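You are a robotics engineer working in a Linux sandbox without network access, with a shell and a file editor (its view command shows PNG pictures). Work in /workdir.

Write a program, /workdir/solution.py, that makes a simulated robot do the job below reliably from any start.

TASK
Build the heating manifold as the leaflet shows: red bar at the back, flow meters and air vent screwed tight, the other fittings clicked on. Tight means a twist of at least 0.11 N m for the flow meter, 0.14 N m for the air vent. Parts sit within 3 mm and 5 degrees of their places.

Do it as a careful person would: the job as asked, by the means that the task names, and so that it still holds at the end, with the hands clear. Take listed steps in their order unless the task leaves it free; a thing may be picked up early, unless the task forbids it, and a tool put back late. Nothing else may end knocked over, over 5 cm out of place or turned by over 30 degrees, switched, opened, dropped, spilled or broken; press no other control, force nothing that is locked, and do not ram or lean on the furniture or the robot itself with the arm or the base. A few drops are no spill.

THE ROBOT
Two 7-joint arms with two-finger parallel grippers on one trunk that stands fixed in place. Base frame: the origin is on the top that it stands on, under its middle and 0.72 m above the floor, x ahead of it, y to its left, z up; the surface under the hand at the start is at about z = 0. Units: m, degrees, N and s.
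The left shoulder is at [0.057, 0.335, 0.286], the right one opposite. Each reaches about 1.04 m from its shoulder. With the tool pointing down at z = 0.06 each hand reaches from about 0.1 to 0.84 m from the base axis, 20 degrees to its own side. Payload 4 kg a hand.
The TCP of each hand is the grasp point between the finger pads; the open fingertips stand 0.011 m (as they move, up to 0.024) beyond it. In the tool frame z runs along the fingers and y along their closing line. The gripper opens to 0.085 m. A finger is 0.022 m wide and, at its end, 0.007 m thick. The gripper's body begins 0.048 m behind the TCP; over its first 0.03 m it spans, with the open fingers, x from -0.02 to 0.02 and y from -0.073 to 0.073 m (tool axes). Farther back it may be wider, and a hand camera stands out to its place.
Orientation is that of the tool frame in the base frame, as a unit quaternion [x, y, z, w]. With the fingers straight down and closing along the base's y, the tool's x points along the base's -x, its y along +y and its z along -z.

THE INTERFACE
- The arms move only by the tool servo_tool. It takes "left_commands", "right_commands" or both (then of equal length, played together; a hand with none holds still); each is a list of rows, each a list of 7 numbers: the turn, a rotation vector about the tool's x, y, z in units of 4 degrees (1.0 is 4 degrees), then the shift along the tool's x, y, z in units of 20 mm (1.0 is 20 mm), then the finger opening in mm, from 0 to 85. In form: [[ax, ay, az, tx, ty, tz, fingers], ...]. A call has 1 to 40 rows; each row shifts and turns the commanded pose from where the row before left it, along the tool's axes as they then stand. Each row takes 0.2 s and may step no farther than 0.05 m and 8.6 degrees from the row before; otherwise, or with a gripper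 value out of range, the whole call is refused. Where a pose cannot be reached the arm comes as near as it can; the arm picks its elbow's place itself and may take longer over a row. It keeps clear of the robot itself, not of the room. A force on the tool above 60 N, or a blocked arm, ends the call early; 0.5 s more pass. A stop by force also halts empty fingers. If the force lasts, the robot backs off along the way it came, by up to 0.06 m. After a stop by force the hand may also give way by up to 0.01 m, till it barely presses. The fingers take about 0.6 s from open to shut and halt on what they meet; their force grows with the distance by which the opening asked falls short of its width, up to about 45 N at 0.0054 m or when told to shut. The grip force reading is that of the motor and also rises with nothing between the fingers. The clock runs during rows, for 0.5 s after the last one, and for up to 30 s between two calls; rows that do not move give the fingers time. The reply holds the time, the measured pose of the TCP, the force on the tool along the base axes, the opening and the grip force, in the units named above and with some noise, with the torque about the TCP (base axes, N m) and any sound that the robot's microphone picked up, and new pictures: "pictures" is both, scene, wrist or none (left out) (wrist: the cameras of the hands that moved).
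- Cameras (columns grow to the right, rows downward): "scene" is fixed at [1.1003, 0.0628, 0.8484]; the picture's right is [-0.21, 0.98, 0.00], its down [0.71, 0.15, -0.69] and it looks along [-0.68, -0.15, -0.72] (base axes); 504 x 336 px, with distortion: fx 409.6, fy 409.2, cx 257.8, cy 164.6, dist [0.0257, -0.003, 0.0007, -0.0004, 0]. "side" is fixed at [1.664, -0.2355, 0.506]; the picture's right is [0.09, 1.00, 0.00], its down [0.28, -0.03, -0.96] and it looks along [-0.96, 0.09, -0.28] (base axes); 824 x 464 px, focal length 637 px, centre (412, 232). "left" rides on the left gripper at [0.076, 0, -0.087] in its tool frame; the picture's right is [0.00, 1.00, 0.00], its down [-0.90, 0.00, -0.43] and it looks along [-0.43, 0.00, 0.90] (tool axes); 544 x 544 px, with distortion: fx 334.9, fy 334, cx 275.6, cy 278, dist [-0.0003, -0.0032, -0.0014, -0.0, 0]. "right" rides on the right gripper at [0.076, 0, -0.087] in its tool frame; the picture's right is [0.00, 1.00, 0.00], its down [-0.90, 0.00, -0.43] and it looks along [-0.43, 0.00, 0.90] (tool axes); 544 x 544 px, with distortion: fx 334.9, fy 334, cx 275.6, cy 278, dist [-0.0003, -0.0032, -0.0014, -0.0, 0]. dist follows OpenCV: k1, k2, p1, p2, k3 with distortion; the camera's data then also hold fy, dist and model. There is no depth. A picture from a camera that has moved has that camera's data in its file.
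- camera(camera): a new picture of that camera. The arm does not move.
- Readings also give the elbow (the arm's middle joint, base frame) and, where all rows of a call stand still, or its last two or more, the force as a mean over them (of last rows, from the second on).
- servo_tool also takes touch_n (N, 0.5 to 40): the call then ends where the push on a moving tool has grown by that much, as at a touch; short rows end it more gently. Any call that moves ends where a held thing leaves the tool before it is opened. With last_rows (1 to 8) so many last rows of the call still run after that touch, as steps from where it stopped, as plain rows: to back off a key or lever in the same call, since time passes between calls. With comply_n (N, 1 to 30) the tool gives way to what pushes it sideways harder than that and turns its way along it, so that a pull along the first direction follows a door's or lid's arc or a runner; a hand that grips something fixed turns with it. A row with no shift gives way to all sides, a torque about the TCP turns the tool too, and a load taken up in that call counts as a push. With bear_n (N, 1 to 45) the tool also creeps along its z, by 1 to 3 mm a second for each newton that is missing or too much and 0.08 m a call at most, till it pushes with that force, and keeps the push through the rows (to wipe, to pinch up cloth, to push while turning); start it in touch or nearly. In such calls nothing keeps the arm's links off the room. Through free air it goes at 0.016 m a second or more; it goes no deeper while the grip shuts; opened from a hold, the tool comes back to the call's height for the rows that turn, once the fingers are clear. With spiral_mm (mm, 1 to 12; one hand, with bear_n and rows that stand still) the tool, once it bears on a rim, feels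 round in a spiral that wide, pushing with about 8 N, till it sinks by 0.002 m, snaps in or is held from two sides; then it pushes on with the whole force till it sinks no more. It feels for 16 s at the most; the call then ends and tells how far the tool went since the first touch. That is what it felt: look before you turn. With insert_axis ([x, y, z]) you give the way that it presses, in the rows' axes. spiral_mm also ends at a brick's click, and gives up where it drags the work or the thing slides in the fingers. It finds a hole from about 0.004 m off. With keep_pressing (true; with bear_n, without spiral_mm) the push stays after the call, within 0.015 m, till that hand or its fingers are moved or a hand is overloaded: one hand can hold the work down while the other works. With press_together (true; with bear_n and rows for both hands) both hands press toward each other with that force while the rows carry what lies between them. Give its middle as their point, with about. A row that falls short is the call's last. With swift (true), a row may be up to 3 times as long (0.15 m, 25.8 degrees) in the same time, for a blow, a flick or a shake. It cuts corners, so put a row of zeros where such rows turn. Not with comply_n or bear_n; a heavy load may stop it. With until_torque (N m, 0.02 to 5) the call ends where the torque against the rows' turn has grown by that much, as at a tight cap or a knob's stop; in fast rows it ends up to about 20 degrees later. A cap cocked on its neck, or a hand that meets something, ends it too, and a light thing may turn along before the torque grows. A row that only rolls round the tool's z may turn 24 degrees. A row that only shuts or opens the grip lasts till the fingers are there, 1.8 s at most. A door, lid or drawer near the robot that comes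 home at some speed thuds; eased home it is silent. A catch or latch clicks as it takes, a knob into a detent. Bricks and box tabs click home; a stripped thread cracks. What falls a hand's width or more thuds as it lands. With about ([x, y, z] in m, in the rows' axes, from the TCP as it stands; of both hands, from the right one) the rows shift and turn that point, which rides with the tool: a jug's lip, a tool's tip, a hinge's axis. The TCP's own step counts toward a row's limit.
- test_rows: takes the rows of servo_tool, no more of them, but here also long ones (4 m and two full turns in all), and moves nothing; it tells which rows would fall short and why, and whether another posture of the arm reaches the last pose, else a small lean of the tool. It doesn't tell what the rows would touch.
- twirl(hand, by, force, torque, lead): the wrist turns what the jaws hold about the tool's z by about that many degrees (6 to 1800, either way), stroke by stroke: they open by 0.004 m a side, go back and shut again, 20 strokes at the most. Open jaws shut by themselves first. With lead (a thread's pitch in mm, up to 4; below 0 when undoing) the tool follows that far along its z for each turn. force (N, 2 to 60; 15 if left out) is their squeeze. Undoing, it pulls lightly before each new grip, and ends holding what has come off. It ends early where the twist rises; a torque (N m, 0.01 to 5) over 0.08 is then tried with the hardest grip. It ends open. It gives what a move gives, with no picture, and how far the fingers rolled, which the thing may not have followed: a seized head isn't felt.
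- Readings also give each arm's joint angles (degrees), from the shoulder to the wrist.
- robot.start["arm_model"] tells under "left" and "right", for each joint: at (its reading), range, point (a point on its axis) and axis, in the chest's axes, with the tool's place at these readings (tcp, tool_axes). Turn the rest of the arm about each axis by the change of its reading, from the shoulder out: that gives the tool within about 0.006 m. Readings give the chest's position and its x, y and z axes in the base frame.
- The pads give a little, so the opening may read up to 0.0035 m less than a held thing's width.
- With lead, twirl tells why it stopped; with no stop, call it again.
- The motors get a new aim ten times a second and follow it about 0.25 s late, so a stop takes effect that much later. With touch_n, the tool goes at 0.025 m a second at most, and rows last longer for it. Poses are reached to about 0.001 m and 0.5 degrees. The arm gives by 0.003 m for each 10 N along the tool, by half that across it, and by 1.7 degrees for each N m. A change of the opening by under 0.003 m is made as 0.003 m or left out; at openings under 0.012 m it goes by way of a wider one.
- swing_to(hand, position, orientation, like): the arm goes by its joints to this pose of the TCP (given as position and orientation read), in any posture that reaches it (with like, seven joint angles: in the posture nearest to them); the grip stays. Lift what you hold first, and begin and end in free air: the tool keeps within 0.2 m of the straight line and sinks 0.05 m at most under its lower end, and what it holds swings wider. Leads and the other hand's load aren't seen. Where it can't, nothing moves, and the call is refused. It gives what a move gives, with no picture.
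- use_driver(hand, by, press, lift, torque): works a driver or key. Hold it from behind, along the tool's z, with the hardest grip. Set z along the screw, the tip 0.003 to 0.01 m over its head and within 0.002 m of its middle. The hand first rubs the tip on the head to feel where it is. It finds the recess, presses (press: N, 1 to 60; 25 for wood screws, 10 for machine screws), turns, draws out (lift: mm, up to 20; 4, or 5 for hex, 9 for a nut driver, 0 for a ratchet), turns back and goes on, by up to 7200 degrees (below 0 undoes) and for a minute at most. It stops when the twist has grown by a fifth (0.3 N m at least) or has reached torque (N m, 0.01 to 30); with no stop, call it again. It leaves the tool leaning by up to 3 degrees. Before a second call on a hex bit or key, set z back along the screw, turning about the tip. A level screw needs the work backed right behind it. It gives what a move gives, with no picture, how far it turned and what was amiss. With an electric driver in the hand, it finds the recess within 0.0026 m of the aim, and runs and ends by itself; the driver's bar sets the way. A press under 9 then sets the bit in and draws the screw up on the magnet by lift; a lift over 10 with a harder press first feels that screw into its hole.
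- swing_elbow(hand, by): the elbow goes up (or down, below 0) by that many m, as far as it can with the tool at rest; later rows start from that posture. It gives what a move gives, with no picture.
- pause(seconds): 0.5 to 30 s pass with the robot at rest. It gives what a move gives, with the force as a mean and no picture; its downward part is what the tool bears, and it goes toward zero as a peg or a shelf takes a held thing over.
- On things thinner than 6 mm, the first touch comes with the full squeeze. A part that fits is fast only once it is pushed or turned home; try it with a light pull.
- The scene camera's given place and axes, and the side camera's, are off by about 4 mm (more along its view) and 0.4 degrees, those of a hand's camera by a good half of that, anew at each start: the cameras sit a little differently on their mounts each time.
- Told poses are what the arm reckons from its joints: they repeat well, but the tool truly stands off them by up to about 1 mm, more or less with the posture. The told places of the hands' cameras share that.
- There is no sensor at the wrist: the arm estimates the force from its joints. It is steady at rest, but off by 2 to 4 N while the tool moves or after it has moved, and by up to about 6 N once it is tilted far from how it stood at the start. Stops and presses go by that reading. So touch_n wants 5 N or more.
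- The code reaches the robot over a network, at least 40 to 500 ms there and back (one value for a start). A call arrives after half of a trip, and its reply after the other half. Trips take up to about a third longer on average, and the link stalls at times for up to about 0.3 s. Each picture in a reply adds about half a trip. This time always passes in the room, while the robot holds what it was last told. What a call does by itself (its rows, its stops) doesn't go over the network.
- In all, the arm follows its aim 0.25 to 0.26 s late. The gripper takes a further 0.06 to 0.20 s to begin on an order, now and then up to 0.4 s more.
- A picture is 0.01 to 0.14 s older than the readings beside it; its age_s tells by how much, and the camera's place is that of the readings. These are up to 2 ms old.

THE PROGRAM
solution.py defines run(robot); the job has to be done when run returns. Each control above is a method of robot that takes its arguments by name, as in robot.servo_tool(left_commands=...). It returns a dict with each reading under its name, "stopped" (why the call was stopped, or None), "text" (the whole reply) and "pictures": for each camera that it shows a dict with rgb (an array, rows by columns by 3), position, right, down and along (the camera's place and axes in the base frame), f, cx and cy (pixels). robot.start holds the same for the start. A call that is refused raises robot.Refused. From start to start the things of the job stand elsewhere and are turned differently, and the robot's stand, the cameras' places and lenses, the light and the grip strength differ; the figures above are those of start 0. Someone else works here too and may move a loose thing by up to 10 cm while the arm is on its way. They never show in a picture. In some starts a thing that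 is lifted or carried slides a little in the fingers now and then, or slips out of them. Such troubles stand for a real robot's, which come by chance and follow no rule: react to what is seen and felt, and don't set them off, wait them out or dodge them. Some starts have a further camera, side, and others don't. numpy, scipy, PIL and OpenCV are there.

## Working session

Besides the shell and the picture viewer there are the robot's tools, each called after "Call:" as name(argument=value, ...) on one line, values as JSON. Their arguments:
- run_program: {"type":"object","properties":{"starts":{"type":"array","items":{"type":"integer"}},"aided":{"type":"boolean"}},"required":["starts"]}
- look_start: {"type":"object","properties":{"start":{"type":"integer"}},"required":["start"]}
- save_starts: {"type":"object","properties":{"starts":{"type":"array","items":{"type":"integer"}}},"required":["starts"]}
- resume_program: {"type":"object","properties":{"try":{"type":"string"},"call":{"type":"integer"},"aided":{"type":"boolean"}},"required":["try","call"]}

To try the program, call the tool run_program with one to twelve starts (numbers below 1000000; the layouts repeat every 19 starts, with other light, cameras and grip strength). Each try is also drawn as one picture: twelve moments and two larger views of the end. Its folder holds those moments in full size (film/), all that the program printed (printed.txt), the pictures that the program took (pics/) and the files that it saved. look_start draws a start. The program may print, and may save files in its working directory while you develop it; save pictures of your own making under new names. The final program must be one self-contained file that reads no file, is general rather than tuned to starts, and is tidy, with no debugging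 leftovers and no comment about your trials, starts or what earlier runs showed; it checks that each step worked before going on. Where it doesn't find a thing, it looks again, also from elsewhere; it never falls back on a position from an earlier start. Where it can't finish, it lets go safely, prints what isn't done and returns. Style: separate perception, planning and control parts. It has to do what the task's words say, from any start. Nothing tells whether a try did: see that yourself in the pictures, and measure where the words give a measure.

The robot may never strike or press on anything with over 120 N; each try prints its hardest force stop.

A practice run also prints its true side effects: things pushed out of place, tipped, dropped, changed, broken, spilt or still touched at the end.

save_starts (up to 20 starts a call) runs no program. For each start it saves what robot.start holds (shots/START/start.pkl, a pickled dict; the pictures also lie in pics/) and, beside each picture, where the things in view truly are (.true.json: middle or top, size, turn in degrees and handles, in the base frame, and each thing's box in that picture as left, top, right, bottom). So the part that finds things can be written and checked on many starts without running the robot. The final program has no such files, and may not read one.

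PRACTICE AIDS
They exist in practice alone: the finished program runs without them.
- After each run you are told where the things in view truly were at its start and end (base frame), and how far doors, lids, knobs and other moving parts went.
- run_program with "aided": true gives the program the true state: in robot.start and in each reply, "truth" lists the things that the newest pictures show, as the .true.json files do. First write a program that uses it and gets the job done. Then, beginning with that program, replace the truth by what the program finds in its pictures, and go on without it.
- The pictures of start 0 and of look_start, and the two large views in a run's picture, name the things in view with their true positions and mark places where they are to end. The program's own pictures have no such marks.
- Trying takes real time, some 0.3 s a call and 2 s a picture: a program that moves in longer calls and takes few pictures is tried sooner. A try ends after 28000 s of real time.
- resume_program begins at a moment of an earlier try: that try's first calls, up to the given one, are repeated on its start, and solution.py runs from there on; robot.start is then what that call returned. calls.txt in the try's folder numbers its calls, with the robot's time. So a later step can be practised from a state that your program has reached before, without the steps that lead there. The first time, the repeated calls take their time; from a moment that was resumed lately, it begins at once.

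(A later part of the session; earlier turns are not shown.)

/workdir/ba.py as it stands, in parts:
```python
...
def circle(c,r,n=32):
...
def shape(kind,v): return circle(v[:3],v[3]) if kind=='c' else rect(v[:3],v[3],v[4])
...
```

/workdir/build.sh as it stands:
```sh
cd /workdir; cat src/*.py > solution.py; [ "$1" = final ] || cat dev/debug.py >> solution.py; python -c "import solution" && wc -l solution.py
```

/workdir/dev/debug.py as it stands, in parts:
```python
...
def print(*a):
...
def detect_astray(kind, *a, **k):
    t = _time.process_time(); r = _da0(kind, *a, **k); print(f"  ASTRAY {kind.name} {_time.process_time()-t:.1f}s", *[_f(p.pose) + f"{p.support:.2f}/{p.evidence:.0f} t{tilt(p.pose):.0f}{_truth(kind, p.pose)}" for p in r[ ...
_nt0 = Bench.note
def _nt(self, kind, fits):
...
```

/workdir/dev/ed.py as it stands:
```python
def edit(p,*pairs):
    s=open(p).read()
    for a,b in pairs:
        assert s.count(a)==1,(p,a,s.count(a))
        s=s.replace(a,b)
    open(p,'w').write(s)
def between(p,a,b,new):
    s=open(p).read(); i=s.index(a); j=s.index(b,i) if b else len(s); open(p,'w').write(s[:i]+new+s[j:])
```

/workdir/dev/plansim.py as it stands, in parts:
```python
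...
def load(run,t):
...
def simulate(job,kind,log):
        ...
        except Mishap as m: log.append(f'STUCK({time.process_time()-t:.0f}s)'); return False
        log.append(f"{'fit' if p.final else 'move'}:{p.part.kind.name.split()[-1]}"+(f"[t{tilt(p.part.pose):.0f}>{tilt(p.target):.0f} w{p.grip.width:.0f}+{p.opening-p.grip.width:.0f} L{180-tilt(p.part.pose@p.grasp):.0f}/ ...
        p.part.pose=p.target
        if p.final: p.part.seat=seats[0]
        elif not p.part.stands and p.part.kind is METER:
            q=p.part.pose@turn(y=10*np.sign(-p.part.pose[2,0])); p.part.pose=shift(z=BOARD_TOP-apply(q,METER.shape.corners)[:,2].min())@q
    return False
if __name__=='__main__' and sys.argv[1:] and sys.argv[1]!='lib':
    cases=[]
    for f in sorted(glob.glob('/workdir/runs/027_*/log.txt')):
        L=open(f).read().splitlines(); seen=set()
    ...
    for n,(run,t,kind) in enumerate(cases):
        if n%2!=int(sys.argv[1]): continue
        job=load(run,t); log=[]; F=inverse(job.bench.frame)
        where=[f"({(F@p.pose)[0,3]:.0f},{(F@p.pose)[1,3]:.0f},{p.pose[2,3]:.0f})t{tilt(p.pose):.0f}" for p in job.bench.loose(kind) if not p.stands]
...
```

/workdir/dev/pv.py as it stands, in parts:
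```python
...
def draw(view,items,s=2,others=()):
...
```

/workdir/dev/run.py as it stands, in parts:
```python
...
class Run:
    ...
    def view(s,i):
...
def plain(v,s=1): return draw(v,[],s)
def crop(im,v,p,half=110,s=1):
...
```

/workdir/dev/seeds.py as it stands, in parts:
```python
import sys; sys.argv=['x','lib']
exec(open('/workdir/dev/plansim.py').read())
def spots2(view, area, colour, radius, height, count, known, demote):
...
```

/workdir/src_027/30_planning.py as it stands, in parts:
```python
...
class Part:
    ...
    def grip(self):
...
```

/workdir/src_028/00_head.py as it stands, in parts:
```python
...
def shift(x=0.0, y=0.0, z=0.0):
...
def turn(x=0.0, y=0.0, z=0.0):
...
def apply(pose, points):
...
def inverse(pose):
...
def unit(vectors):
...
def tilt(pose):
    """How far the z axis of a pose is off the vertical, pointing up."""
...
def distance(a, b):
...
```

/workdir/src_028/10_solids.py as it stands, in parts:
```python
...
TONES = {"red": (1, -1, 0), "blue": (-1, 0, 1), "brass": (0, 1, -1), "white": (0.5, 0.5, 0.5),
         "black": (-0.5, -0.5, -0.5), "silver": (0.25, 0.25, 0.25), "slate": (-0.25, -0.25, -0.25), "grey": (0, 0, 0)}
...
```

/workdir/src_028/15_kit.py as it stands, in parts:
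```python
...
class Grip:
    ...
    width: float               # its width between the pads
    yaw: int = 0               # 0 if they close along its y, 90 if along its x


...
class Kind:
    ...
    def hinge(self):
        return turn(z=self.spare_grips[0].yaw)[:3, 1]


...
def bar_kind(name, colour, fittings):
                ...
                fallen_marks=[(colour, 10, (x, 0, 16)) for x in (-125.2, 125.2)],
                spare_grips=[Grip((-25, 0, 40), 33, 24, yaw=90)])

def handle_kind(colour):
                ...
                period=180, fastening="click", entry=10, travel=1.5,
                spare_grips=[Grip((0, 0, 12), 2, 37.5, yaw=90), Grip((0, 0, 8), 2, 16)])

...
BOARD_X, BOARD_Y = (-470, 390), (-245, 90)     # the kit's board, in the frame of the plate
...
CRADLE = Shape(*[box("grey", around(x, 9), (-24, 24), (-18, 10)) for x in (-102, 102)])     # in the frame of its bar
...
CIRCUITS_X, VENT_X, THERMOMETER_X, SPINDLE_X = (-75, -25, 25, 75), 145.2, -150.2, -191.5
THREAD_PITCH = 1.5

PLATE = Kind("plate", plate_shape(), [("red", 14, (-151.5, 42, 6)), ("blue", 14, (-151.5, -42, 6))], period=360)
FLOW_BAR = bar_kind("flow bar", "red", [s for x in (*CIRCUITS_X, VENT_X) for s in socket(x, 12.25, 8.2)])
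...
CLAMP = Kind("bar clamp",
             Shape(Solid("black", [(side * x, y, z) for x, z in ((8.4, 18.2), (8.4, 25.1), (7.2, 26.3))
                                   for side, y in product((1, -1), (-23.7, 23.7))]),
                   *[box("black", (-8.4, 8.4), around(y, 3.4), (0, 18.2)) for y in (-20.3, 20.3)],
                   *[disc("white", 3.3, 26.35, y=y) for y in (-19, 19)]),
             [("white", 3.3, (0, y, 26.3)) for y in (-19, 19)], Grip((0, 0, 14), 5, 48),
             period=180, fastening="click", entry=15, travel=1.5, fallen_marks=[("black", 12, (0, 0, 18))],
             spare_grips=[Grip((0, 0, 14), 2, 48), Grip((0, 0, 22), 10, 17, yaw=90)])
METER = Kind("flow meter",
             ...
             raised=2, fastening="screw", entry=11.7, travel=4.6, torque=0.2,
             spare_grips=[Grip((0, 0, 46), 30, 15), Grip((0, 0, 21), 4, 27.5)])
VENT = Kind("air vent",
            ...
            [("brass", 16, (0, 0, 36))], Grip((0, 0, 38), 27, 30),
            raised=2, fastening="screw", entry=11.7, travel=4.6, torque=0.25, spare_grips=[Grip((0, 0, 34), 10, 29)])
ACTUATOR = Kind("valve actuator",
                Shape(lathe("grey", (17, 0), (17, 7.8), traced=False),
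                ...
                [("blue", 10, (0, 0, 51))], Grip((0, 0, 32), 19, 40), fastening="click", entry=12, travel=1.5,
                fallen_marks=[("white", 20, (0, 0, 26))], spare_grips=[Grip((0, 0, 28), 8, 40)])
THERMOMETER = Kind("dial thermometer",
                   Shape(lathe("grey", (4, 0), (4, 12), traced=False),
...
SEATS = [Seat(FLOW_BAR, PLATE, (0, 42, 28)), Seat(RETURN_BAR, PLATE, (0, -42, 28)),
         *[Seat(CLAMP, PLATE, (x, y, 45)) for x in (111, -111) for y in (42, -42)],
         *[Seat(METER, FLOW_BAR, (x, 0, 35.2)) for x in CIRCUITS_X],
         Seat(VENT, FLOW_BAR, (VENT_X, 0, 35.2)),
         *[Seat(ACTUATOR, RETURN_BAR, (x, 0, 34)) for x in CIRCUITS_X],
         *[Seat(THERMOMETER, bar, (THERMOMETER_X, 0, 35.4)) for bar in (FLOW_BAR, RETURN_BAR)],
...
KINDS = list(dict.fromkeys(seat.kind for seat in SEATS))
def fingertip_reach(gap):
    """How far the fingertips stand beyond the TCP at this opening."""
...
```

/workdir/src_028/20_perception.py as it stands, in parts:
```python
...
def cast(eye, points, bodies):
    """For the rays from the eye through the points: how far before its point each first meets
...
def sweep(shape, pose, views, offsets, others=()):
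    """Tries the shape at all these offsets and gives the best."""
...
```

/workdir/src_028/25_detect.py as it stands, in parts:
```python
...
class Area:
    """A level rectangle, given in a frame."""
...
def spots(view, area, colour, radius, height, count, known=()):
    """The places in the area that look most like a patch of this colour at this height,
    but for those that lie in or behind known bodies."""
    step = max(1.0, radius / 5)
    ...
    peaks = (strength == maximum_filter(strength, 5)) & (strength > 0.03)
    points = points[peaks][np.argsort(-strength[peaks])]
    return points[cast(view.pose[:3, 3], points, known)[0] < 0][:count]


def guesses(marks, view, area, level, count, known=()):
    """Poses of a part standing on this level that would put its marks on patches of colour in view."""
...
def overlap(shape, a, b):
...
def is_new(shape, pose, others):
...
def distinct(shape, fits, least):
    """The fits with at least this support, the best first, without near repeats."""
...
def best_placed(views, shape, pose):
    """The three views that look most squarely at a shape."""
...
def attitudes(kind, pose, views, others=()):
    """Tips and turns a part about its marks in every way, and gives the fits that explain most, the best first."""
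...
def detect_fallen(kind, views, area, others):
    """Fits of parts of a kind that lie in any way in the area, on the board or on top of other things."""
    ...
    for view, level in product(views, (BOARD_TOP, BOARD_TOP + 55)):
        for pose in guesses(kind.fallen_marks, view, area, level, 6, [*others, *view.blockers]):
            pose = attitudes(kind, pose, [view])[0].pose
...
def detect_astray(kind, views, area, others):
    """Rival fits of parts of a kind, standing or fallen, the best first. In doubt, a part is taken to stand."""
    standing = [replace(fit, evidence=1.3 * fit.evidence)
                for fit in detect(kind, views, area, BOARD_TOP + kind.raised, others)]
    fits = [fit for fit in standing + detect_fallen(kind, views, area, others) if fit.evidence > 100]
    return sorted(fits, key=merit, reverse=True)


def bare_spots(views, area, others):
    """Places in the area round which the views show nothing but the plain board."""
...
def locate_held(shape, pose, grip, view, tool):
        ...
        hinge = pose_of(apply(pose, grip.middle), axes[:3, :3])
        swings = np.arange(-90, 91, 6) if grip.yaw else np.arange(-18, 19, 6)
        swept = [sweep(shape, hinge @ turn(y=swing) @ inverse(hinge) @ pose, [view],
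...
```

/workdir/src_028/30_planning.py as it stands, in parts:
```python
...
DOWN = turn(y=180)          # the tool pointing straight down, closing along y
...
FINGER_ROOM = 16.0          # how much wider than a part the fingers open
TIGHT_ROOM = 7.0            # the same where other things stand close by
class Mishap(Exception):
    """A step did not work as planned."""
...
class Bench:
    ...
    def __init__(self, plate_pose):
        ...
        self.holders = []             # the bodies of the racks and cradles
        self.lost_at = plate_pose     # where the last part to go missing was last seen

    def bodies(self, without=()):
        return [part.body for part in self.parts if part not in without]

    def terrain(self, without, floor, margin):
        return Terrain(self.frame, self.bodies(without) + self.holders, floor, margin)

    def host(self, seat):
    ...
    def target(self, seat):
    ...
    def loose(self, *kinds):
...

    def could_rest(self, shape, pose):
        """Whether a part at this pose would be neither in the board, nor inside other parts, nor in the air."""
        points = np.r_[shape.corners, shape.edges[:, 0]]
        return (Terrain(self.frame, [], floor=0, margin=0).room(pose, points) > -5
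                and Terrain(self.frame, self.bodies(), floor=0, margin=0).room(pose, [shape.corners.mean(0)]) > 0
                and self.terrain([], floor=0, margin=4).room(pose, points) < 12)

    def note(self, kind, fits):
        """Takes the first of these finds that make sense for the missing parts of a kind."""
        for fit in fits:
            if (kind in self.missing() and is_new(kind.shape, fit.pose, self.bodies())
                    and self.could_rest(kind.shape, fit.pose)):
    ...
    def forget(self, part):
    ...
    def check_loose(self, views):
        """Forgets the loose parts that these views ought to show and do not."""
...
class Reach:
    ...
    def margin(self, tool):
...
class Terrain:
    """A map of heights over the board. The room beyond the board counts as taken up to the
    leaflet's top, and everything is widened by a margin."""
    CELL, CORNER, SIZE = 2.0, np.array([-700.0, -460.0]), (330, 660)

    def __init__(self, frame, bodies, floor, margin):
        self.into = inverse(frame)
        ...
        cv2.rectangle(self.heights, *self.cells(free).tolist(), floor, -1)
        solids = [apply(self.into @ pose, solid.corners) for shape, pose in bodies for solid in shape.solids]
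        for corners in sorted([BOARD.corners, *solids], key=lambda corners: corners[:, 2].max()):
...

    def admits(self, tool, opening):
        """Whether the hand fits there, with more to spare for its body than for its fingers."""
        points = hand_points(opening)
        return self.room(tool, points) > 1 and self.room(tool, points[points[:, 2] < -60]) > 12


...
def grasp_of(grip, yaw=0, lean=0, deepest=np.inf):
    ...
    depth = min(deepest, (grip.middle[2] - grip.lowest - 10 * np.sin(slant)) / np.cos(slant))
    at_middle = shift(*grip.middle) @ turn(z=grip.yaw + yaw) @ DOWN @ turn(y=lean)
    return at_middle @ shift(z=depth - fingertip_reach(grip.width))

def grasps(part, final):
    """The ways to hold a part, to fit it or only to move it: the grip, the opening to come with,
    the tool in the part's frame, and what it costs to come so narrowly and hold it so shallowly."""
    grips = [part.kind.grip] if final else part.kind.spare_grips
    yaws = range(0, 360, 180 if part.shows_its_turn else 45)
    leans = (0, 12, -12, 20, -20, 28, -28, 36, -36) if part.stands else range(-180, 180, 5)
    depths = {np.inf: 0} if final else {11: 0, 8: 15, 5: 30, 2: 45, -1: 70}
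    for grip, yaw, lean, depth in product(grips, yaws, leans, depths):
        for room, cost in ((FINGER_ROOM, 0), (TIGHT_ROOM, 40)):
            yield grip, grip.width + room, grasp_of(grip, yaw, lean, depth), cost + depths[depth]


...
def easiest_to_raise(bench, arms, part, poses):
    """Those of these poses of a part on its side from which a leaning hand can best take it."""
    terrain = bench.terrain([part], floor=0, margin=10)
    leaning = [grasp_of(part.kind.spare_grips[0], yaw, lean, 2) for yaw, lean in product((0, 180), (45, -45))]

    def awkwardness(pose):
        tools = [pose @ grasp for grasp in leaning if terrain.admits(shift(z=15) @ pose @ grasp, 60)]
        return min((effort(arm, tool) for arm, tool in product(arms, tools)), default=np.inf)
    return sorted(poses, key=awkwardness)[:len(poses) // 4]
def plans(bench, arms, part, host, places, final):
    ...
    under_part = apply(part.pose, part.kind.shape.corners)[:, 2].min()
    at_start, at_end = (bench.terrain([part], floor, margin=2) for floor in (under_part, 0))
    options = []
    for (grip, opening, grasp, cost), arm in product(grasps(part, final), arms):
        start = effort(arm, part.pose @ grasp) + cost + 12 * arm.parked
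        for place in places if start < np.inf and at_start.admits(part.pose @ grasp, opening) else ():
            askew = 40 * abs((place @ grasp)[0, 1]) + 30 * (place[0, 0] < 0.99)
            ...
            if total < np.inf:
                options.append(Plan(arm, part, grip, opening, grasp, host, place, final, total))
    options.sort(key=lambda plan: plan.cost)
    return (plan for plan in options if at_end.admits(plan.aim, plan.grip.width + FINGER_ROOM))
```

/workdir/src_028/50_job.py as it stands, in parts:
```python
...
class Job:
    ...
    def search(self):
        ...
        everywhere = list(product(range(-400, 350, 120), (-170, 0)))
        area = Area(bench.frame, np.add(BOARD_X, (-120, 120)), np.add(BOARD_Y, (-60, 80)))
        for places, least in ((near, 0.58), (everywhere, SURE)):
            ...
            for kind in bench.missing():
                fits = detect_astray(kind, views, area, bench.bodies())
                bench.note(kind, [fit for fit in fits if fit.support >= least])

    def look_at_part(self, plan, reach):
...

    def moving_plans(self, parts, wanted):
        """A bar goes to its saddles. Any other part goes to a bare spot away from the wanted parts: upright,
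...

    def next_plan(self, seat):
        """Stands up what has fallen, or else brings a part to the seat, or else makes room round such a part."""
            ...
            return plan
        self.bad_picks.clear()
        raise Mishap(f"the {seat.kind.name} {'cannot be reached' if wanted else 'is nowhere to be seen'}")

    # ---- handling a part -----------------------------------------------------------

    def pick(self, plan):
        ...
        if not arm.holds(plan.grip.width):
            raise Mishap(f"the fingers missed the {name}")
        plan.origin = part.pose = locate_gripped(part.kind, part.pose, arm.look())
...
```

```bash
cd /workdir && python - <<'E'
exec(open('dev/ed.py').read())
edit('src/15_kit.py',
('''    yaw: int = 0               # 0 if they close along its y, 90 if along its x
''','''    along: str = "y"           # the axis of the part along which they close

    @property
    def frame(self):
        """The pose whose y axis is the closing line."""
        return shift(*self.middle) @ {"x": turn(z=90), "y": turn(), "z": turn(x=90)}[self.along]
'''),
("return turn(z=self.spare_grips[0].yaw)[:3, 1]","return self.spare_grips[0].frame[:3, 1]"),
("Grip((-25, 0, 40), 33, 24, yaw=90)",'Grip((-25, 0, 40), 33, 24, "x")'),
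("Grip((0, 0, 12), 2, 37.5, yaw=90)",'Grip((0, 0, 12), 2, 37.5, "x")'),
('fallen_marks=[("black", 12, (0, 0, 18))]','fallen_marks=[("black", 22, (0, 0, 18))]'),
("Grip((0, 0, 22), 10, 17, yaw=90)]",'Grip((0, 0, 22), 10, 17, "x"), Grip((0, 0, 22), 0, 8, "z")]'),
("Grip((0, 0, 21), 4, 27.5)]",'Grip((0, 0, 21), 4, 27.5), Grip((0, 0, 32), 0, 64, "z")]'),
("torque=0.25, spare_grips=[Grip((0, 0, 34), 10, 29)])",'''torque=0.25,
            spare_grips=[Grip((0, 0, 34), 10, 29), Grip((0, 0, 46), 20, 30), Grip((0, 0, 31), 0, 62, "z")])'''),
('''fallen_marks=[("white", 20, (0, 0, 26))], spare_grips=[Grip((0, 0, 28), 8, 40)])''',
 '''fallen_marks=[("white", 20, (0, 0, 26))],
                spare_grips=[*[Grip((0, 0, z), 2, 40) for z in (28, 38, 16)], Grip((0, 0, 25.5), 0, 51, "z")])'''))
edit('src/25_detect.py',
('''    """The places in the area that look most like a patch of this colour at this height,
    but for those that lie in or behind known bodies."""''',
'''    """The places in the area that look most like a patch of this colour at this height. Those in or
    behind known bodies are left out, and those in front of one of a like colour count for less."""'''),
('''    points = points[peaks][np.argsort(-strength[peaks])]
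    return points[cast(view.pose[:3, 3], points, known)[0] < 0][:count]
''','''    hidden_by, behind = cast(view.pose[:3, 3], points[peaks], known)
    strength = strength[peaks] * np.where(behind @ TONES[colour] > 0, 0.5, 1.0)
    return points[peaks][hidden_by < 0][np.argsort(-strength[hidden_by < 0])][:count]
'''),
("for pose in guesses(kind.fallen_marks, view, area, level, 6,","for pose in guesses(kind.fallen_marks, view, area, level, 7,"),
('np.arange(-90, 91, 6) if grip.yaw else','np.arange(-90, 91, 6) if grip.along != "y" else'))
edit('src/30_planning.py',
('''        self.lost_at = plate_pose     # where the last part to go missing was last seen
''','''        self.lost_at = plate_pose     # where the last part to go missing was last seen
        self.doubted = []             # the bodies of finds that have come to nothing
'''),
('''    def terrain(self, without, floor, margin):
        return Terrain(self.frame, self.bodies(without) + self.holders, floor, margin)
''','''    def terrain(self, without, floor, margin, clearing=None):
        return Terrain(self.frame, self.bodies(without) + self.holders, floor, margin, clearing)
'''),
('''    def could_rest(self, shape, pose):''','''    def berths(self, bar):
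        """The poses of a bar in the saddles and cradles that the other bar leaves free."""
        other = [part for part in self.parts if part.kind.fastening == "rest" and part not in (bar, self.plate)]
        poses = [self.target(seat) for seat in SEATS if seat.kind.fastening == "rest"]
        poses += [pose for shape, pose in self.holders if shape is CRADLE]
        return [pose for pose in poses if all(distance(pose, part.pose) > 50 for part in other)]

    def could_rest(self, shape, pose):'''),
('''        return (Terrain(self.frame, [], floor=0, margin=0).room(pose, points) > -5
                and Terrain(self.frame, self.bodies(), floor=0, margin=0).room(pose, [shape.corners.mean(0)]) > 0
                and self.terrain([], floor=0, margin=4).room(pose, points) < 12)
''','''        board, parts = (Terrain(self.frame, bodies, floor=0, margin=0, clearing=pose) for bodies in ([], self.bodies()))
        return (board.room(pose, points) > -5 and parts.room(pose, [shape.corners.mean(0)]) > 0
                and self.terrain([], floor=0, margin=4, clearing=pose).room(pose, points) < 12)
'''),
('''    def note(self, kind, fits):
        """Takes the first of these finds that make sense for the missing parts of a kind."""
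        for fit in fits:
''','''    def credible(self, kind, fits, least):
        """The finds with at least this support, the best first. Those that came to nothing before count for less."""
        fits = [fit if is_new(kind.shape, fit.pose, self.doubted) else replace(fit, support=0.65 * fit.support)
                for fit in fits]
        return sorted((fit for fit in fits if fit.support >= least), key=merit, reverse=True)

    def note(self, kind, fits):
        """Takes the first of these finds that make sense for the missing parts of a kind."""
        for fit in fits:
'''),
('''    """A map of heights over the board. The room beyond the board counts as taken up to the
    leaflet's top, and everything is widened by a margin."""''',
'''    """A map of heights over the board, with everything widened by a margin. The room beyond the board
    counts as taken up to the leaflet's top, but for a clearing round a part that has come to lie there."""'''),
("def __init__(self, frame, bodies, floor, margin):","def __init__(self, frame, bodies, floor, margin, clearing=None):"),
('''        solids = [apply(self.into @ pose''','''        if clearing is not None:
            cv2.circle(self.heights, self.cells(apply(self.into @ clearing, [(0, 0, 25)]))[0].tolist(), 45, floor, -1)
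        solids = [apply(self.into @ pose'''),
('''    def admits(self, tool, opening):
        """Whether the hand fits there, with more to spare for its body than for its fingers."""
        points = hand_points(opening)
        return self.room(tool, points) > 1 and self.room(tool, points[points[:, 2] < -60]) > 12
''','''    def admits(self, tool, width, spare=FINGER_ROOM):
        """Whether the hand fits there, opened to this width and some to spare, with room to spare for its body too."""
        points = hand_points(width + spare)
        return self.room(tool, points) > 1 and self.room(tool, points[points[:, 2] < -60]) > spare - 4
'''),
("at_middle = shift(*grip.middle) @ turn(z=grip.yaw + yaw) @ DOWN @ turn(y=lean)\n    return at_middle @ shift(z=depth - fingertip_reach(grip.width))",
 "return grip.frame @ turn(z=yaw) @ DOWN @ turn(y=lean) @ shift(z=depth - fingertip_reach(grip.width))"),
('''the grip, the opening to come with,
    the tool in the part's frame, and what it costs to come so narrowly and hold it so shallowly."""''',
'''the grip, how much wider the fingers
    open, the tool in the part's frame, and what it costs to come so narrowly and hold it so shallowly."""'''),
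('''    for grip, yaw, lean, depth in product(grips, yaws, leans, depths):
        for room, cost in ((FINGER_ROOM, 0), (TIGHT_ROOM, 40)):
            yield grip, grip.width + room, grasp_of(grip, yaw, lean, depth), cost + depths[depth]
''','''    for (rank, grip), yaw, lean, depth in product(enumerate(grips), yaws, leans, depths):
        for spare, cost in ((FINGER_ROOM, 0), (TIGHT_ROOM, 40)):
            yield grip, spare, grasp_of(grip, yaw, lean, depth), cost + depths[depth] + 15 * rank
'''),
('''    """Those of these poses of a part on its side from which a leaning hand can best take it."""''',
 '''    """Those of these poses of a fallen part from which a leaning hand can best take it, to tip it further."""'''),
('''    leaning = [grasp_of(part.kind.spare_grips[0], yaw, lean, 2) for yaw, lean in product((0, 180), (45, -45))]
''','''    grip = part.kind.spare_grips[0]
'''),
('''        tools = [pose @ grasp for grasp in leaning if terrain.admits(shift(z=15) @ pose @ grasp, 60)]
''','''        tools = [pose @ grasp_of(grip, yaw, way * (tilt(pose) - 45), 2) for yaw, way in product((0, 180), (1, -1))]
        tools = [tool for tool in tools if terrain.admits(shift(z=15) @ tool, grip.width)]
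'''),
('''    at_start, at_end = (bench.terrain([part], floor, margin=2) for floor in (under_part, 0))
''','''    at_start = bench.terrain([part], floor=under_part, margin=2, clearing=part.pose)
    at_end = bench.terrain([part], floor=0, margin=2)
'''),
("for (grip, opening, grasp, cost), arm in","for (grip, spare, grasp, cost), arm in"),
("at_start.admits(part.pose @ grasp, opening)","at_start.admits(part.pose @ grasp, grip.width, spare)"),
("Plan(arm, part, grip, opening, grasp,","Plan(arm, part, grip, grip.width + spare, grasp,"),
("at_end.admits(plan.aim, plan.grip.width + FINGER_ROOM)","at_end.admits(plan.aim, plan.grip.width)"))
edit('src/25_detect.py',
('''    """Rival fits of parts of a kind, standing or fallen, the best first. In doubt, a part is taken to stand."""''',
 '''    """Rival fits of parts of a kind, standing or fallen. In doubt, a part is taken to stand."""'''),
('''    fits = [fit for fit in standing + detect_fallen(kind, views, area, others) if fit.evidence > 100]
    return sorted(fits, key=merit, reverse=True)
''','''    return [fit for fit in standing + detect_fallen(kind, views, area, others) if fit.evidence > 100]
'''))
edit('src/50_job.py',
("np.add(BOARD_Y, (-60, 80)))","np.add(BOARD_Y, (-60, 120)))"),
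('''                fits = detect_astray(kind, views, area, bench.bodies())
                bench.note(kind, [fit for fit in fits if fit.support >= least])
''','''                bench.note(kind, bench.credible(kind, detect_astray(kind, views, area, bench.bodies()), least))
'''),
('''            raise Mishap(f"the fingers missed the {name}")''','''            self.bench.doubted.append(part.body)
            raise Mishap(f"the fingers missed the {name}")'''),
('''        self.bad_picks.clear()
''','''        self.bad_picks.clear()
        bench.doubted = [part.body for part in wanted]
        for part in wanted:
            bench.forget(part)
'''))
between('src/50_job.py','    def moving_plans','    def next_plan','''    def places_to_leave(self, part, wanted):
        """Lists of poses in which to leave a part, the most useful first. A bar goes to saddles or a cradle.
        Any other part goes to a bare spot away from the wanted parts: upright, for which the hand takes it
        leaning one way and sets it down leaning the other, or else in an attitude that leads up to that."""
        bench = self.bench
        if part.kind.fastening == "rest":
            yield bench.berths(part)
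            return
        spots = [spot for spot in bare_spots(self.views, bench.board, bench.bodies())
                 if all(distance(shift(*spot), other.pose) > 120 for other in wanted)][:6]
        yield resting_poses(part.kind, spots, (0,))
        if not part.stands:
            yield easiest_to_raise(bench, self.arms, part, resting_poses(part.kind, spots, (90, -90)))
        if tilt(part.pose) > 120:
            yield easiest_to_raise(bench, self.arms, part, resting_poses(part.kind, spots, (180,)))

    def moving_plans(self, parts, wanted):
        plate = self.bench.plate
        for part in parts:
            for poses in self.places_to_leave(part, wanted):
                yield self.choose(part, plate, [inverse(plate.pose) @ pose for pose in poses], final=False)

''')
edit('dev/debug.py',("for p in r[:3]]); return r\n_nt0","for p in sorted(r,key=merit)[::-1][:3]]); return r\n_nt0"))
edit('dev/plansim.py',("glob.glob('/workdir/runs/027_*/log.txt')","glob.glob('/workdir/runs/02[78]_*/log.txt')"),
("        if n%2!=int(sys.argv[1]): continue\n","        if n%2!=int(sys.argv[1]) or (sys.argv[2:] and not any(f'{run[9:]}:{int(t)}'.startswith(a) for a in sys.argv[2:])): continue\n"),
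("        if p.final: p.part.seat=seats[0]\n","        if p.final: p.part.seat=seats[0]\n        if p.final and len(b.loose(kind))==0 and kind.fastening=='rest': return True\n        elif p.final: pass\n"),
("w{p.grip.width:.0f}+","w{p.grip.width:.0f}{p.grip.along}+"))
E
sh build.sh; (timeout 570 python dev/plansim.py 0 > /tmp/p0.txt 2>&1 & timeout 570 python dev/plansim.py 1 > /tmp/p1.txt 2>&1; wait); cat /tmp/p0.txt /tmp/p1.txt | sed 's/fit:[a-z]*/F/g; s/move://g; s/ [0-9]*s\]/]/g' | sort | cut -c1-250
```

```text
1781 solution.py
19 1547 bar clamp FAIL meter[t0>0 w15y+16 L0/0 c33] thermometer[t0>0 w40y+16 L0/0 c45] STUCK(1s)
19 1898 flow meter (21,8,43)t100 FAIL F STUCK(2s)
19 2383 air vent (25,-22,45)t77 FAIL STUCK(3s)
19 3071 valve actuator (-14,-15,45)t89 OK actuator[t89>90 w51z+16 L5/5 c156] actuator[t90>0 w40y+7 L45/45 c270] F F F F
19 672 bar clamp (128,-74,36)t170 FAIL F F meter[t0>0 w15y+16 L0/0 c33] thermometer[t0>0 w40y+16 L0/0 c45] STUCK(2s)
20 1326 bar clamp FAIL STUCK(1s)
20 628 bar clamp (136,-73,30)t172 FAIL F F F meter[t0>0 w15y+16 L0/0 c32] thermometer[t0>0 w40y+16 L0/0 c44] STUCK(2s)
20 868 bar clamp (133,-73,36)t164 FAIL F meter[t0>0 w15y+16 L0/0 c34] thermometer[t0>0 w40y+16 L0/0 c44] STUCK(3s)
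21 1155 flow meter (286,25,53)t107 OK meter[t107>90 w28y+16 L2/15 c94] meter[t100>0 w28y+16 L40/60 c330] F F
22 1010 flow meter (172,123,18)t100 OK meter[t100>90 w28y+16 L0/10 c85] meter[t100>0 w15y+16 L45/55 c326] F F F
22 1631 flow meter (333,17,50)t100 OK meter[t100>0 w28y+16 L35/65 c423] F
22 1746 air vent (286,-67,41)t99 OK vent[t99>90 w62z+16 L9/0 c93] vent[t90>0 w29y+16 L40/50 c254] F
22 2097 valve actuator (72,3,75)t153 FAIL F F STUCK(3s)
22 484 bar clamp OK clamp[t0>0 w17x+16 L0/0 c82] F
22 919 flow meter (333,18,49)t99 OK meter[t99>90 w28y+16 L1/10 c90] meter[t100>90 w28y+16 L0/10 c86] meter[t100>0 w15y+16 L40/60 c351] F F F F
24 2076 flow meter (-85,153,19)t100 OK meter[t100>90 w28y+16 L0/10 c78] meter[t100>0 w28y+16 L40/60 c364] F F F
24 2898 valve actuator (-235,23,38)t89 OK F actuator[t89>0 w40y+7 L29/60 c390] F
24 751 bar clamp FAIL clamp[t0>0 w17x+16 L0/0 c58] clamp[t0>0 w17x+16 L0/0 c58] F STUCK(1s)
25 1557 air vent (174,-11,32)t89 OK vent[t89>90 w62z+16 L1/0 c70] vent[t90>0 w29y+16 L40/50 c228] F
25 2029 valve actuator (-292,-4,69)t180 OK F F actuator[t180>90 w40y+16 L40/50 c231] actuator[t90>0 w40y+16 L40/50 c201] F
25 606 bar clamp (-388,-133,26)t89 OK clamp[t89>90 w48y+16 L1/0 c38] clamp[t90>0 w48y+16 L40/50 c247] F
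27 1282 flow meter OK meter[t0>0 w15y+7 L20/20 c235] F
27 915 flow meter (281,33,50)t99 OK meter[t99>0 w15y+16 L39/60 c299] F F meter[t0>0 w15y+7 L20/20 c235] F
33 1095 flow meter (-8,112,19)t100 FAIL F STUCK(2s)
33 1689 valve actuator (-295,-34,38)t90 OK actuator[t90>90 w40y+7 L25/25 c224] actuator[t90>0 w40y+16 L45/45 c194] F F F
33 1978 valve actuator (-296,-34,38)t90 OK actuator[t90>90 w51z+16 L0/0 c83] actuator[t90>0 w40y+16 L40/50 c199] F F
33 665 flow meter (169,-34,37)t100 OK meter[t100>90 w28y+16 L0/10 c114] meter[t100>0 w15y+16 L45/55 c284] F F F F
35 2048 flow meter OK meter[t0>0 w28y+16 L0/0 c52] F
35 726 bar clamp (-173,-65,75)t167 OK clamp[t167>90 w48y+16 L58/40 c351] clamp[t90>0 w48y+16 L40/50 c276] F
37 1374 flow meter (174,-40,28)t75 OK meter[t75>0 w15y+16 L15/60 c255] F F F F
37 2205 valve actuator (-138,-2,76)t180 FAIL F F F STUCK(3s)
37 2523 valve actuator (-254,10,37)t89 OK actuator[t89>0 w40y+16 L59/30 c331] F F
37 544 bar clamp (-137,-81,84)t167 OK clamp[t167>180 w48y+16 L27/15 c208] clamp[t180>90 w48y+16 L45/45 c301] clamp[t90>0 w48y+16 L30/60 c287] F F F F
54 1170 flow meter (281,73,27)t109 OK meter[t109>90 w15y+16 L16/35 c162] meter[t100>0 w28y+16 L40/60 c289] F F
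54 750 flow meter (25,-6,42)t99 FAIL F F F STUCK(2s)
58 717 bar clamp (-394,-21,45)t179 OK clamp[t179>180 w48y+16 L1/0 c47] clamp[t180>180 w48y+16 L0/0 c41] clamp[t180>90 w48y+16 L40/50 c308] clamp[t90>0 w48y+16 L40/50 c282] F
59 1203 air vent (179,-7,45)t95 FAIL STUCK(2s)
61 237 flow bar (3,-33,61)t61 OK bar[t61>0 w24x+16 L31/30 c163] F
71 892 bar clamp (-158,-65,55)t170 FAIL STUCK(2s)
73 2173 valve actuator FAIL STUCK(1s)
```

```bash
cd /workdir && cat > dev/why.py <<'E'
import sys; args=sys.argv[1:]; sys.argv=['x','lib']
exec(open('/workdir/dev/plansim.py').read())
for a in args:
    run,t,name=a.split(':'); job=load(run,float(t)+1); b=job.bench; F=inverse(b.frame)
    for part in b.loose(*[k for k in KINDS if name in k.name]):
        under=apply(part.pose, part.kind.shape.corners)[:,2].min(); T=b.terrain([part],under,2,part.pose); res=[]
        for g,sp,G,c in grasps(part,False):
            tool=part.pose@G
            if 180-tilt(tool)>65: continue
            pts=hand_points(g.width+sp); w=apply(T.into@tool,pts); col,row=T.cells(w).T; r=w[:,2]-T.heights[row,col]-np.where(pts[:,2]<-60,sp-4,1)
            k=r.argmin(); res.append((r[k],min(effort(arm,tool) for arm in job.arms),g.width,g.along,g.middle[2],sp,180-tilt(tool),pts[k],w[k],T.heights[row,col][k]))
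        res.sort(key=lambda x:-x[0])
        if res[0][0]>0 and part.stands and sum(r[0]>0 and r[1]<np.inf for r in res)>40: continue
        print(a,(F@part.pose)[:3,3].round(),'axis',(F@part.pose)[:3,2].round(2),'y',(F@part.pose)[:3,1].round(2),'admitted',sum(r[0]>0 for r in res),'reachable',sum(r[0]>0 and r[1]<np.inf for r in res))
        for r in [r for r in res if r[1]<np.inf][:2]: print(f'    room {r[0]:.0f} eff {r[1]:.0f} w{r[2]}{r[3]} z{r[4]} +{r[5]} L{r[6]:.0f} hand',r[7].round(),'at',r[8].round(),'h',round(r[9]))
E
python dev/why.py 028_start59:1203:vent 028_start73:2173:actu 027_start33:1095:meter 027_start19:1547:clamp 027_start20:1326:clamp 027_start24:751:clamp 027_start19:1898:flow\ m 027_start54:750:flow\ m 027_start19:2383:vent 027_start22:2097:actu 027_start37:2205:actu 2>&1 | cut -c1-200; grep -h "ASTRAY bar clamp" runs/027_start20/log.txt | cut -c1-120 | sed -n '3,6p'
```

```text
Traceback (most recent call last):
  File "/workdir/dev/why.py", line 10, in <module>
    pts=hand_points(g.width+sp); w=apply(T.into@tool,pts); col,row=T.cells(w).T; r=w[:,2]-T.heights[row,col]-np.where(pts[:,2]<-60,sp-4,1)
                                                                                          ~~~~~~~~~^^^^^^^^^
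IndexError: index 330 is out of bounds for axis 0 with size 330
  ASTRAY bar clamp 49.4s (97.7,-74.6,63.2|89.4|-4.7,-1.7)0.75/162 t175 err[224.1  74.7  23.1] tilt 175/90 (95.7,-74.7,67
  ASTRAY bar clamp 50.9s (136.2,-73.5,29.7|89.2|7.9,-0.1)0.86/173 t172 err[259.8  75.5 -10.4] tilt 172/90 (99.7,-73.1,60
  ASTRAY bar clamp 50.2s (136.9,-73.7,22.8|-91.1|-5.4,1.7)0.82/178 t174 err[263.4  74.9 -17.3] tilt 174/90 (109.9,-74.6,
  ASTRAY bar clamp 52.3s (109.1,-74.4,-34.5|-90.1|0.0,0.0)0.81/146 t0 err[234.4  74.6 -48.3] tilt 0/90 (125.1,-73.2,42.2
```

```bash
cd /workdir && sed -i 's/col,row=T.cells(w).T/col,row=np.clip(T.cells(w),0,(659,329)).T/' dev/why.py && python dev/why.py 028_start59:1203:vent 028_start73:2173:actu 027_start33:1095:meter 027_start19:1547:clamp 027_start20:1326:clamp 027_start24:751:clamp "027_start19:1898:flow m" "027_start54:750:flow m" 027_start19:2383:vent 027_start22:2097:actu 027_start37:2205:actu 2>&1 | cut -c1-200
```

```text
028_start59:1203:vent [179.  -7.  45.] axis [-0.99 -0.05 -0.08] y [-0.05  1.    0.  ] admitted 0 reachable 0
    room -43 eff 43 w62z z31 +16.0 L21 hand [ -6. -39.  13.] at [108. -15.  47.] h 89
    room -44 eff 34 w62z z31 +16.0 L16 hand [ -8. -46.  13.] at [101. -18.  46.] h 89
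028_start73:2173:actu [97.  3. 23.] axis [0. 0. 1.] y [ 0.74  0.67 -0.  ] admitted 0 reachable 0
    room -0 eff 0 w40y z38 +7.0 L0 hand [-37.   9. -64.] at [ 90.  40. 148.] h 145
    room -0 eff 6 w40y z38 +7.0 L0 hand [ 37.  -7. -64.] at [ 92.  40. 148.] h 145
027_start33:1095:meter [ -8. 112.  19.] axis [ 0.94 -0.29 -0.17] y [-0.29 -0.96  0.  ] admitted 0 reachable 0
    room -2 eff 20 w27.5y z21 +7.0 L0 hand [-12. -21.  23.] at [17. 83. 17.] h 18
    room -2 eff 1 w27.5y z21 +7.0 L0 hand [12. 23. 23.] at [17. 81. 17.] h 18
027_start19:1547:clamp [119. -75.  32.] axis [ 0.11 -0.01  0.99] y [ 0.99 -0.01 -0.11] admitted 0 reachable 0
    room -27 eff 76 w48y z14 +16.0 L37 hand [-10. -32.  18.] at [153. -70.  52.] h 78
    room -28 eff 79 w48y z14 +16.0 L37 hand [10. 40. 18.] at [161. -70.  51.] h 78
027_start20:1326:clamp [109. -74. -34.] axis [0. 0. 1.] y [ 1. -0.  0.] admitted 0 reachable 0
    room -90 eff 77 w48y z14 +16.0 L36 hand [10. 40. 18.] at [149. -69. -11.] h 78
    room -90 eff 74 w48y z14 +16.0 L36 hand [-10.  40.  18.] at [ 70. -68. -11.] h 78
027_start24:751:clamp [ 73. -63.  38.] axis [-0.11 -0.1   0.99] y [ 0.99 -0.01  0.11] admitted 0 reachable 0
    room -30 eff 89 w48y z14 +16.0 L42 hand [ 2. 40. 18.] at [110. -66.  61.] h 89
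    room -30 eff 39 w48y z14 +16.0 L19 hand [ -2. -32.  18.] at [103. -64.  60.] h 89
027_start19:1898:flow m [21.  8. 43.] axis [ 0.92 -0.34 -0.17] y [-0.35 -0.94 -0.  ] admitted 0 reachable 0
    room -36 eff 51 w15y z46 +7.0 L25 hand [12. 22. 11.] at [ 71. -34.  43.] h 78
    room -36 eff 41 w15y z46 +7.0 L20 hand [-12. -19.  21.] at [61. 13. 43.] h 78
027_start54:750:flow m [25. -6. 42.] axis [-0.97  0.2  -0.16] y [ 0.21  0.98 -0.  ] admitted 0 reachable 0
    room -38 eff 82 w64z z32 +16.0 L41 hand [-10.  48.  13.] at [-53.  15.  41.] h 78
    room -39 eff 73 w64z z32 +16.0 L36 hand [-10.  48.  13.] at [-53.  16.  40.] h 78
027_start19:2383:vent [ 25. -22.  45.] axis [ 0.97 -0.01  0.23] y [-0.01 -1.    0.  ] admitted 0 reachable 0
    room -28 eff 33 w62z z31 +7.0 L16 hand [-37.  25. -64.] at [ 14.  29. 120.] h 145
    room -29 eff 35 w62z z31 +7.0 L16 hand [ 37. -27. -64.] at [ 12.  29. 120.] h 145
027_start22:2097:actu [72.  3. 75.] axis [-0.44 -0.07 -0.89] y [-0.17  0.99 -0.  ] admitted 0 reachable 0
    room -65 eff 11 w40y z38 +16.0 L3 hand [-12. -42. -17.] at [35. 39. 81.] h 145
    room -66 eff 11 w40y z38 +7.0 L3 hand [-20. -36. -18.] at [27. 32. 81.] h 145
027_start37:2205:actu [-138.   -2.   76.] axis [-0.01  0.01 -1.  ] y [ 0.7   0.71 -0.  ] admitted 0 reachable 0
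    room -27 eff 49 w40y z16 +7.0 L25 hand [  4. -31.  21.] at [-114.   18.   63.] h 89
    room -27 eff 14 w40y z16 +16.0 L5 hand [ 2. 36. 20.] at [-115.   25.   63.] h 89
```

```bash
cd /workdir && python - <<'E'
exec(open('dev/ed.py').read())
edit('src/15_kit.py',
('Grip((0, 0, 21), 4, 27.5), Grip((0, 0, 32), 0, 64, "z")]','Grip((0, 0, 21), 4, 27.5), Grip((0, 0, 32), 0, 64, "z"), BY_THREAD]'),
('Grip((0, 0, 31), 0, 62, "z")])','Grip((0, 0, 31), 0, 62, "z"), BY_THREAD])'),
('THREAD_PITCH = 1.5\n','THREAD_PITCH = 1.5\nBY_THREAD = Grip((0, 0, 0), -30, 15)          # the pads reach past the end of the thread, to stay clear of the body\n'))
edit('src/30_planning.py',
("    leans = (0, 12, -12, 20, -20, 28, -28, 36, -36) if part.stands else range(-180, 180, 5)\n",
 "    leans = (0, 6, -6, 12, -12, 20, -20, 28, -28, 36, -36) if part.stands else range(-180, 180, 5)\n"))
E
sh build.sh; cat > dev/redetect.py <<'E'
import sys; args=sys.argv[1:]; sys.argv=['x','lib']
exec(open('/workdir/dev/plansim.py').read())
n=0
for f in sorted(glob.glob('/workdir/runs/02[78]_*/log.txt')):
    run=f.split('/')[-2]; L=open(f).read().splitlines()
    for i,l in enumerate(L):
        m=re.match(r'## DROP (.*) at row \d+ t(\d+)',l)
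        if not m or args[1] not in m[1]: continue
        t=float(m[2]); kind=KN[m[1]]; R=Run(run)
        idx=[j for j,k in enumerate(R.looks) if t<k['t']<t+60 and k['pose'][2,3]>215 and k['gap']>80][:3]
        if len(idx)<3: continue
        views=[R.view(j) for j in idx]; tr=[x for v in views for x in v.truth if x['name']==kind.name and x['tilt']>15]
        if not tr: continue
        n+=1
        if n%2!=int(args[0]): continue
        b=load(run,views[0].t).bench; F=inverse(b.frame)
        b.parts=[p for p in b.parts if p.stands]; b.check_loose(views)
        area = Area(b.frame, np.add(BOARD_X, (-120, 120)), np.add(BOARD_Y, (-60, 120))); t0=time.process_time()
        fits=[x for x in b.credible(kind,detect_astray(kind,views,area,b.bodies()),0.58) if is_new(kind.shape,x.pose,b.bodies()) and b.could_rest(kind.shape,x.pose)]
        cs={tuple(apply(F,1000*np.array(x['centre'])).round().astype(int).tolist())+(x['tilt'],) for x in tr}
        print(run[9:],int(t),*cs,'->',*[f"{apply(F@x.pose,kind.shape.centre).round().astype(int)} t{tilt(x.pose):.0f} {x.support:.2f}/{x.evidence:.0f};" for x in distinct(kind.shape,fits[:1],0)+[y for y in fits if fits and not overlap(kind.shape,y.pose,fits[0].pose)][:1]],f'{time.process_time()-t0:.0f}s',flush=True)
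E
(timeout 570 python dev/redetect.py 0 clamp > /tmp/p0.txt 2>&1 & timeout 570 python dev/redetect.py 1 clamp > /tmp/p1.txt 2>&1; wait); cat /tmp/p0.txt /tmp/p1.txt | sort | cut -c1-200
```

```text
1782 solution.py
19 1273 (-245, -128, 27, 90) (-65, -106, 31, 180) -> [ -66 -106   31] t179 0.86/260; [-244 -128   25] t89 0.73/272; 46s
19 620 (-65, -106, 31, 180) -> [54  5 84] t159 0.59/165; 47s
20 1226 (-125, -149, 27, 90) (-77, -93, 33, 160) -> [-415 -119   31] t0 0.93/591; [-124 -148   27] t89 0.87/427; 46s
20 348 (-125, -149, 27, 90) -> 48s
20 819 (-125, -149, 27, 90) (-77, -93, 33, 160) -> [  6 -72  42] t176 0.74/151; 51s
24 275 (74, 15, 48, 146) -> 45s
25 553 (-379, -125, 27, 90) -> [-378 -125   26] t89 0.87/391; [-167  -82   71] t171 0.78/178; 41s
35 331 (-57, -5, 48, 90) -> 43s
37 1136 (-153, -144, 27, 90) -> [-153 -144   26] t87 0.86/296; [-83 180  18] t37 0.64/177; 37s
37 317 (-294, -123, 27, 90) -> [ 53 -77  60] t0 0.65/115; [-157  -74   42] t171 0.66/105; 35s
54 482 (-391, -126, 27, 90) -> [-391 -125   26] t89 0.75/342; 36s
58 472 (-394, -21, 31, 180) -> [-394  -22   32] t179 0.84/279; [-169  -57   72] t169 0.71/181; 35s
63 717 (-470, -78, 20, 90) -> 34s
71 542 (-276, -95, 27, 90) -> [-164  -63   43] t170 0.77/226; 34s
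73 505 (-425, -83, 31, 180) -> [-427  -84   30] t179 0.95/315; 36s
```

```bash
cd /workdir && cat > /tmp/a.py <<'E'
import sys; sys.argv=['x','lib']
exec(open('/workdir/dev/plansim.py').read())
ims=[]
for run,t in (('028_start71',542),('027_start20',348),('027_start37',317),('027_start19',620)):
    R=Run(run); kind=CLAMP; shape=kind.shape
    views=[R.view(j) for j in [j for j,k in enumerate(R.looks) if t<k['t']<t+60 and k['pose'][2,3]>215 and k['gap']>80][:3]]
    c=[1000*np.array(x['centre']) for v in views for x in v.truth if x['name']==kind.name and x['tilt']>15][0]
    b=load(run,views[0].t).bench; F=inverse(b.frame); b.parts=[p for p in b.parts if p.stands]; others=b.bodies()
    area = Area(b.frame, np.add(BOARD_X, (-120, 120)), np.add(BOARD_Y, (-60, 120))); print(run,apply(F,c).round())
    for view in views:
        im=plain(view); 
        for level in (18,73):
            for k,pose in enumerate(guesses(kind.fallen_marks, view, area, level, 7, [*others, *view.blockers])):
                e=view.pose[:3,3]; d=np.linalg.norm(np.cross(unit(apply(pose,(0,0,18))-e),c-e))
                if d>25: continue
                fs=attitudes(kind, pose, [view]); p=fs[0].pose
                depths = np.outer(np.arange(-45, 45, 1.5), unit(apply(p, shape.centre) - e)); r=sweep(shape, p, best_placed(views, shape, p), depths)
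                print(f'  t{view.t:.0f} lvl{level} rank{k} d{d:.0f}',*[f't{tilt(f.pose):.0f} {f.support:.2f}/{f.evidence:.0f}' for f in fs],'| rough',apply(F@r.pose,shape.centre).round(),f'{r.support:.2f}/{r.evidence:.0f}')
                if level==18: im=draw(view,[(shape,p)],1)
        ims.append(crop(im,view,c,70))
cv2.imwrite('/tmp/a.png',cv2.resize(np.vstack([np.hstack(ims[i:i+6]) for i in (0,6)]),None,fx=1.5,fy=1.5))
E
python /tmp/a.py
```

```text
028_start71 [-276.  -95.   27.]
  t552 lvl18 rank0 d5 t63 0.51/96 t162 0.60/73 t67 0.44/79 | rough [-276.  -94.   23.] 0.43/222
  t552 lvl73 rank0 d6 t179 0.42/50 t5 0.23/40 t5 0.23/40 | rough [-273.  -92.   53.] 0.36/108
  t555 lvl18 rank0 d6 t177 0.59/74 t177 0.59/74 t15 0.25/42 | rough [-272.  -97.   19.] 0.64/203
  t555 lvl73 rank0 d6 t3 0.29/51 t6 0.25/43 t8 0.23/40 | rough [-270.  -97.   80.] 0.26/127
  t577 lvl18 rank0 d3 t5 0.59/107 t5 0.59/107 t18 0.52/95 | rough [-274.  -98.   25.] 0.41/197
  t577 lvl73 rank0 d4 t5 0.36/64 t2 0.30/53 t2 0.30/53 | rough [-270. -100.   67.] 0.19/88
027_start20 [-125. -149.   27.]
  t358 lvl18 rank0 d4 t86 0.68/122 t87 0.68/122 t86 0.68/122 | rough [-126. -147.   31.] 0.42/190
  t358 lvl73 rank0 d4 t34 0.44/64 t31 0.36/65 t43 0.32/52 | rough [-139. -143.   61.] 0.24/109
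  t362 lvl18 rank0 d10 t17 0.37/63 t11 0.32/54 t42 0.29/50 | rough [-124. -146.   32.] 0.47/217
  t362 lvl73 rank0 d3 t40 0.40/70 t8 0.25/42 t8 0.25/42 | rough [-127. -143.   53.] 0.25/116
  t365 lvl18 rank0 d6 t69 0.45/81 t52 0.44/77 t50 0.34/59 | rough [-123. -151.   22.] 0.44/215
  t365 lvl73 rank0 d1 t131 0.43/49 t136 0.42/48 t5 0.28/50 | rough [-125. -129.  101.] 0.26/76
027_start37 [-294. -123.   27.]
  t325 lvl18 rank0 d17 t2 0.77/127 t31 0.58/105 t3 0.42/75 | rough [-268. -124.   29.] 0.63/283
  t325 lvl73 rank0 d19 t20 0.42/76 t21 0.41/75 t27 0.39/68 | rough [-279. -125.   81.] 0.37/186
  t346 lvl18 rank0 d17 t6 0.74/121 t30 0.57/98 t26 0.55/96 | rough [-269. -122.   27.] 0.61/290
  t346 lvl73 rank0 d14 t24 0.43/76 t25 0.42/75 t30 0.37/64 | rough [-276. -125.   77.] 0.26/129
  t349 lvl18 rank0 d14 t21 0.63/104 t36 0.61/105 t35 0.59/100 | rough [-272. -122.   33.] 0.54/251
  t349 lvl73 rank1 d17 t20 0.44/74 t7 0.39/71 t28 0.37/61 | rough [-263. -115.   85.] 0.17/80
027_start19 [ -65. -106.   31.]
  t634 lvl18 rank0 d15 t154 0.40/47 t25 0.25/44 t77 0.23/29 | rough [-60. -97.  35.] 0.44/133
  t634 lvl73 rank0 d14 t5 0.36/60 t33 0.34/58 t14 0.33/59 | rough [ -69. -101.   43.] 0.19/75
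  t638 lvl18 rank0 d13 t19 0.35/63 t5 0.35/60 t5 0.35/60 | rough [-61. -86.  32.] 0.34/165
  t638 lvl73 rank0 d13 t28 0.32/55 t28 0.23/40 t21 0.23/39 | rough [-70. -83.  80.] 0.24/98
  t642 lvl18 rank0 d20 t179 0.45/58 t9 0.36/58 t9 0.36/58 | rough [-54. -78.  19.] 0.54/166
  t642 lvl18 rank1 d11 t174 0.52/62 t174 0.52/62 t4 0.31/54 | rough [ -75. -110.   34.] 0.51/156
  t642 lvl73 rank0 d7 t177 0.54/61 t177 0.54/61 t3 0.30/54 | rough [ -67. -104.   52.] 0.37/111
```

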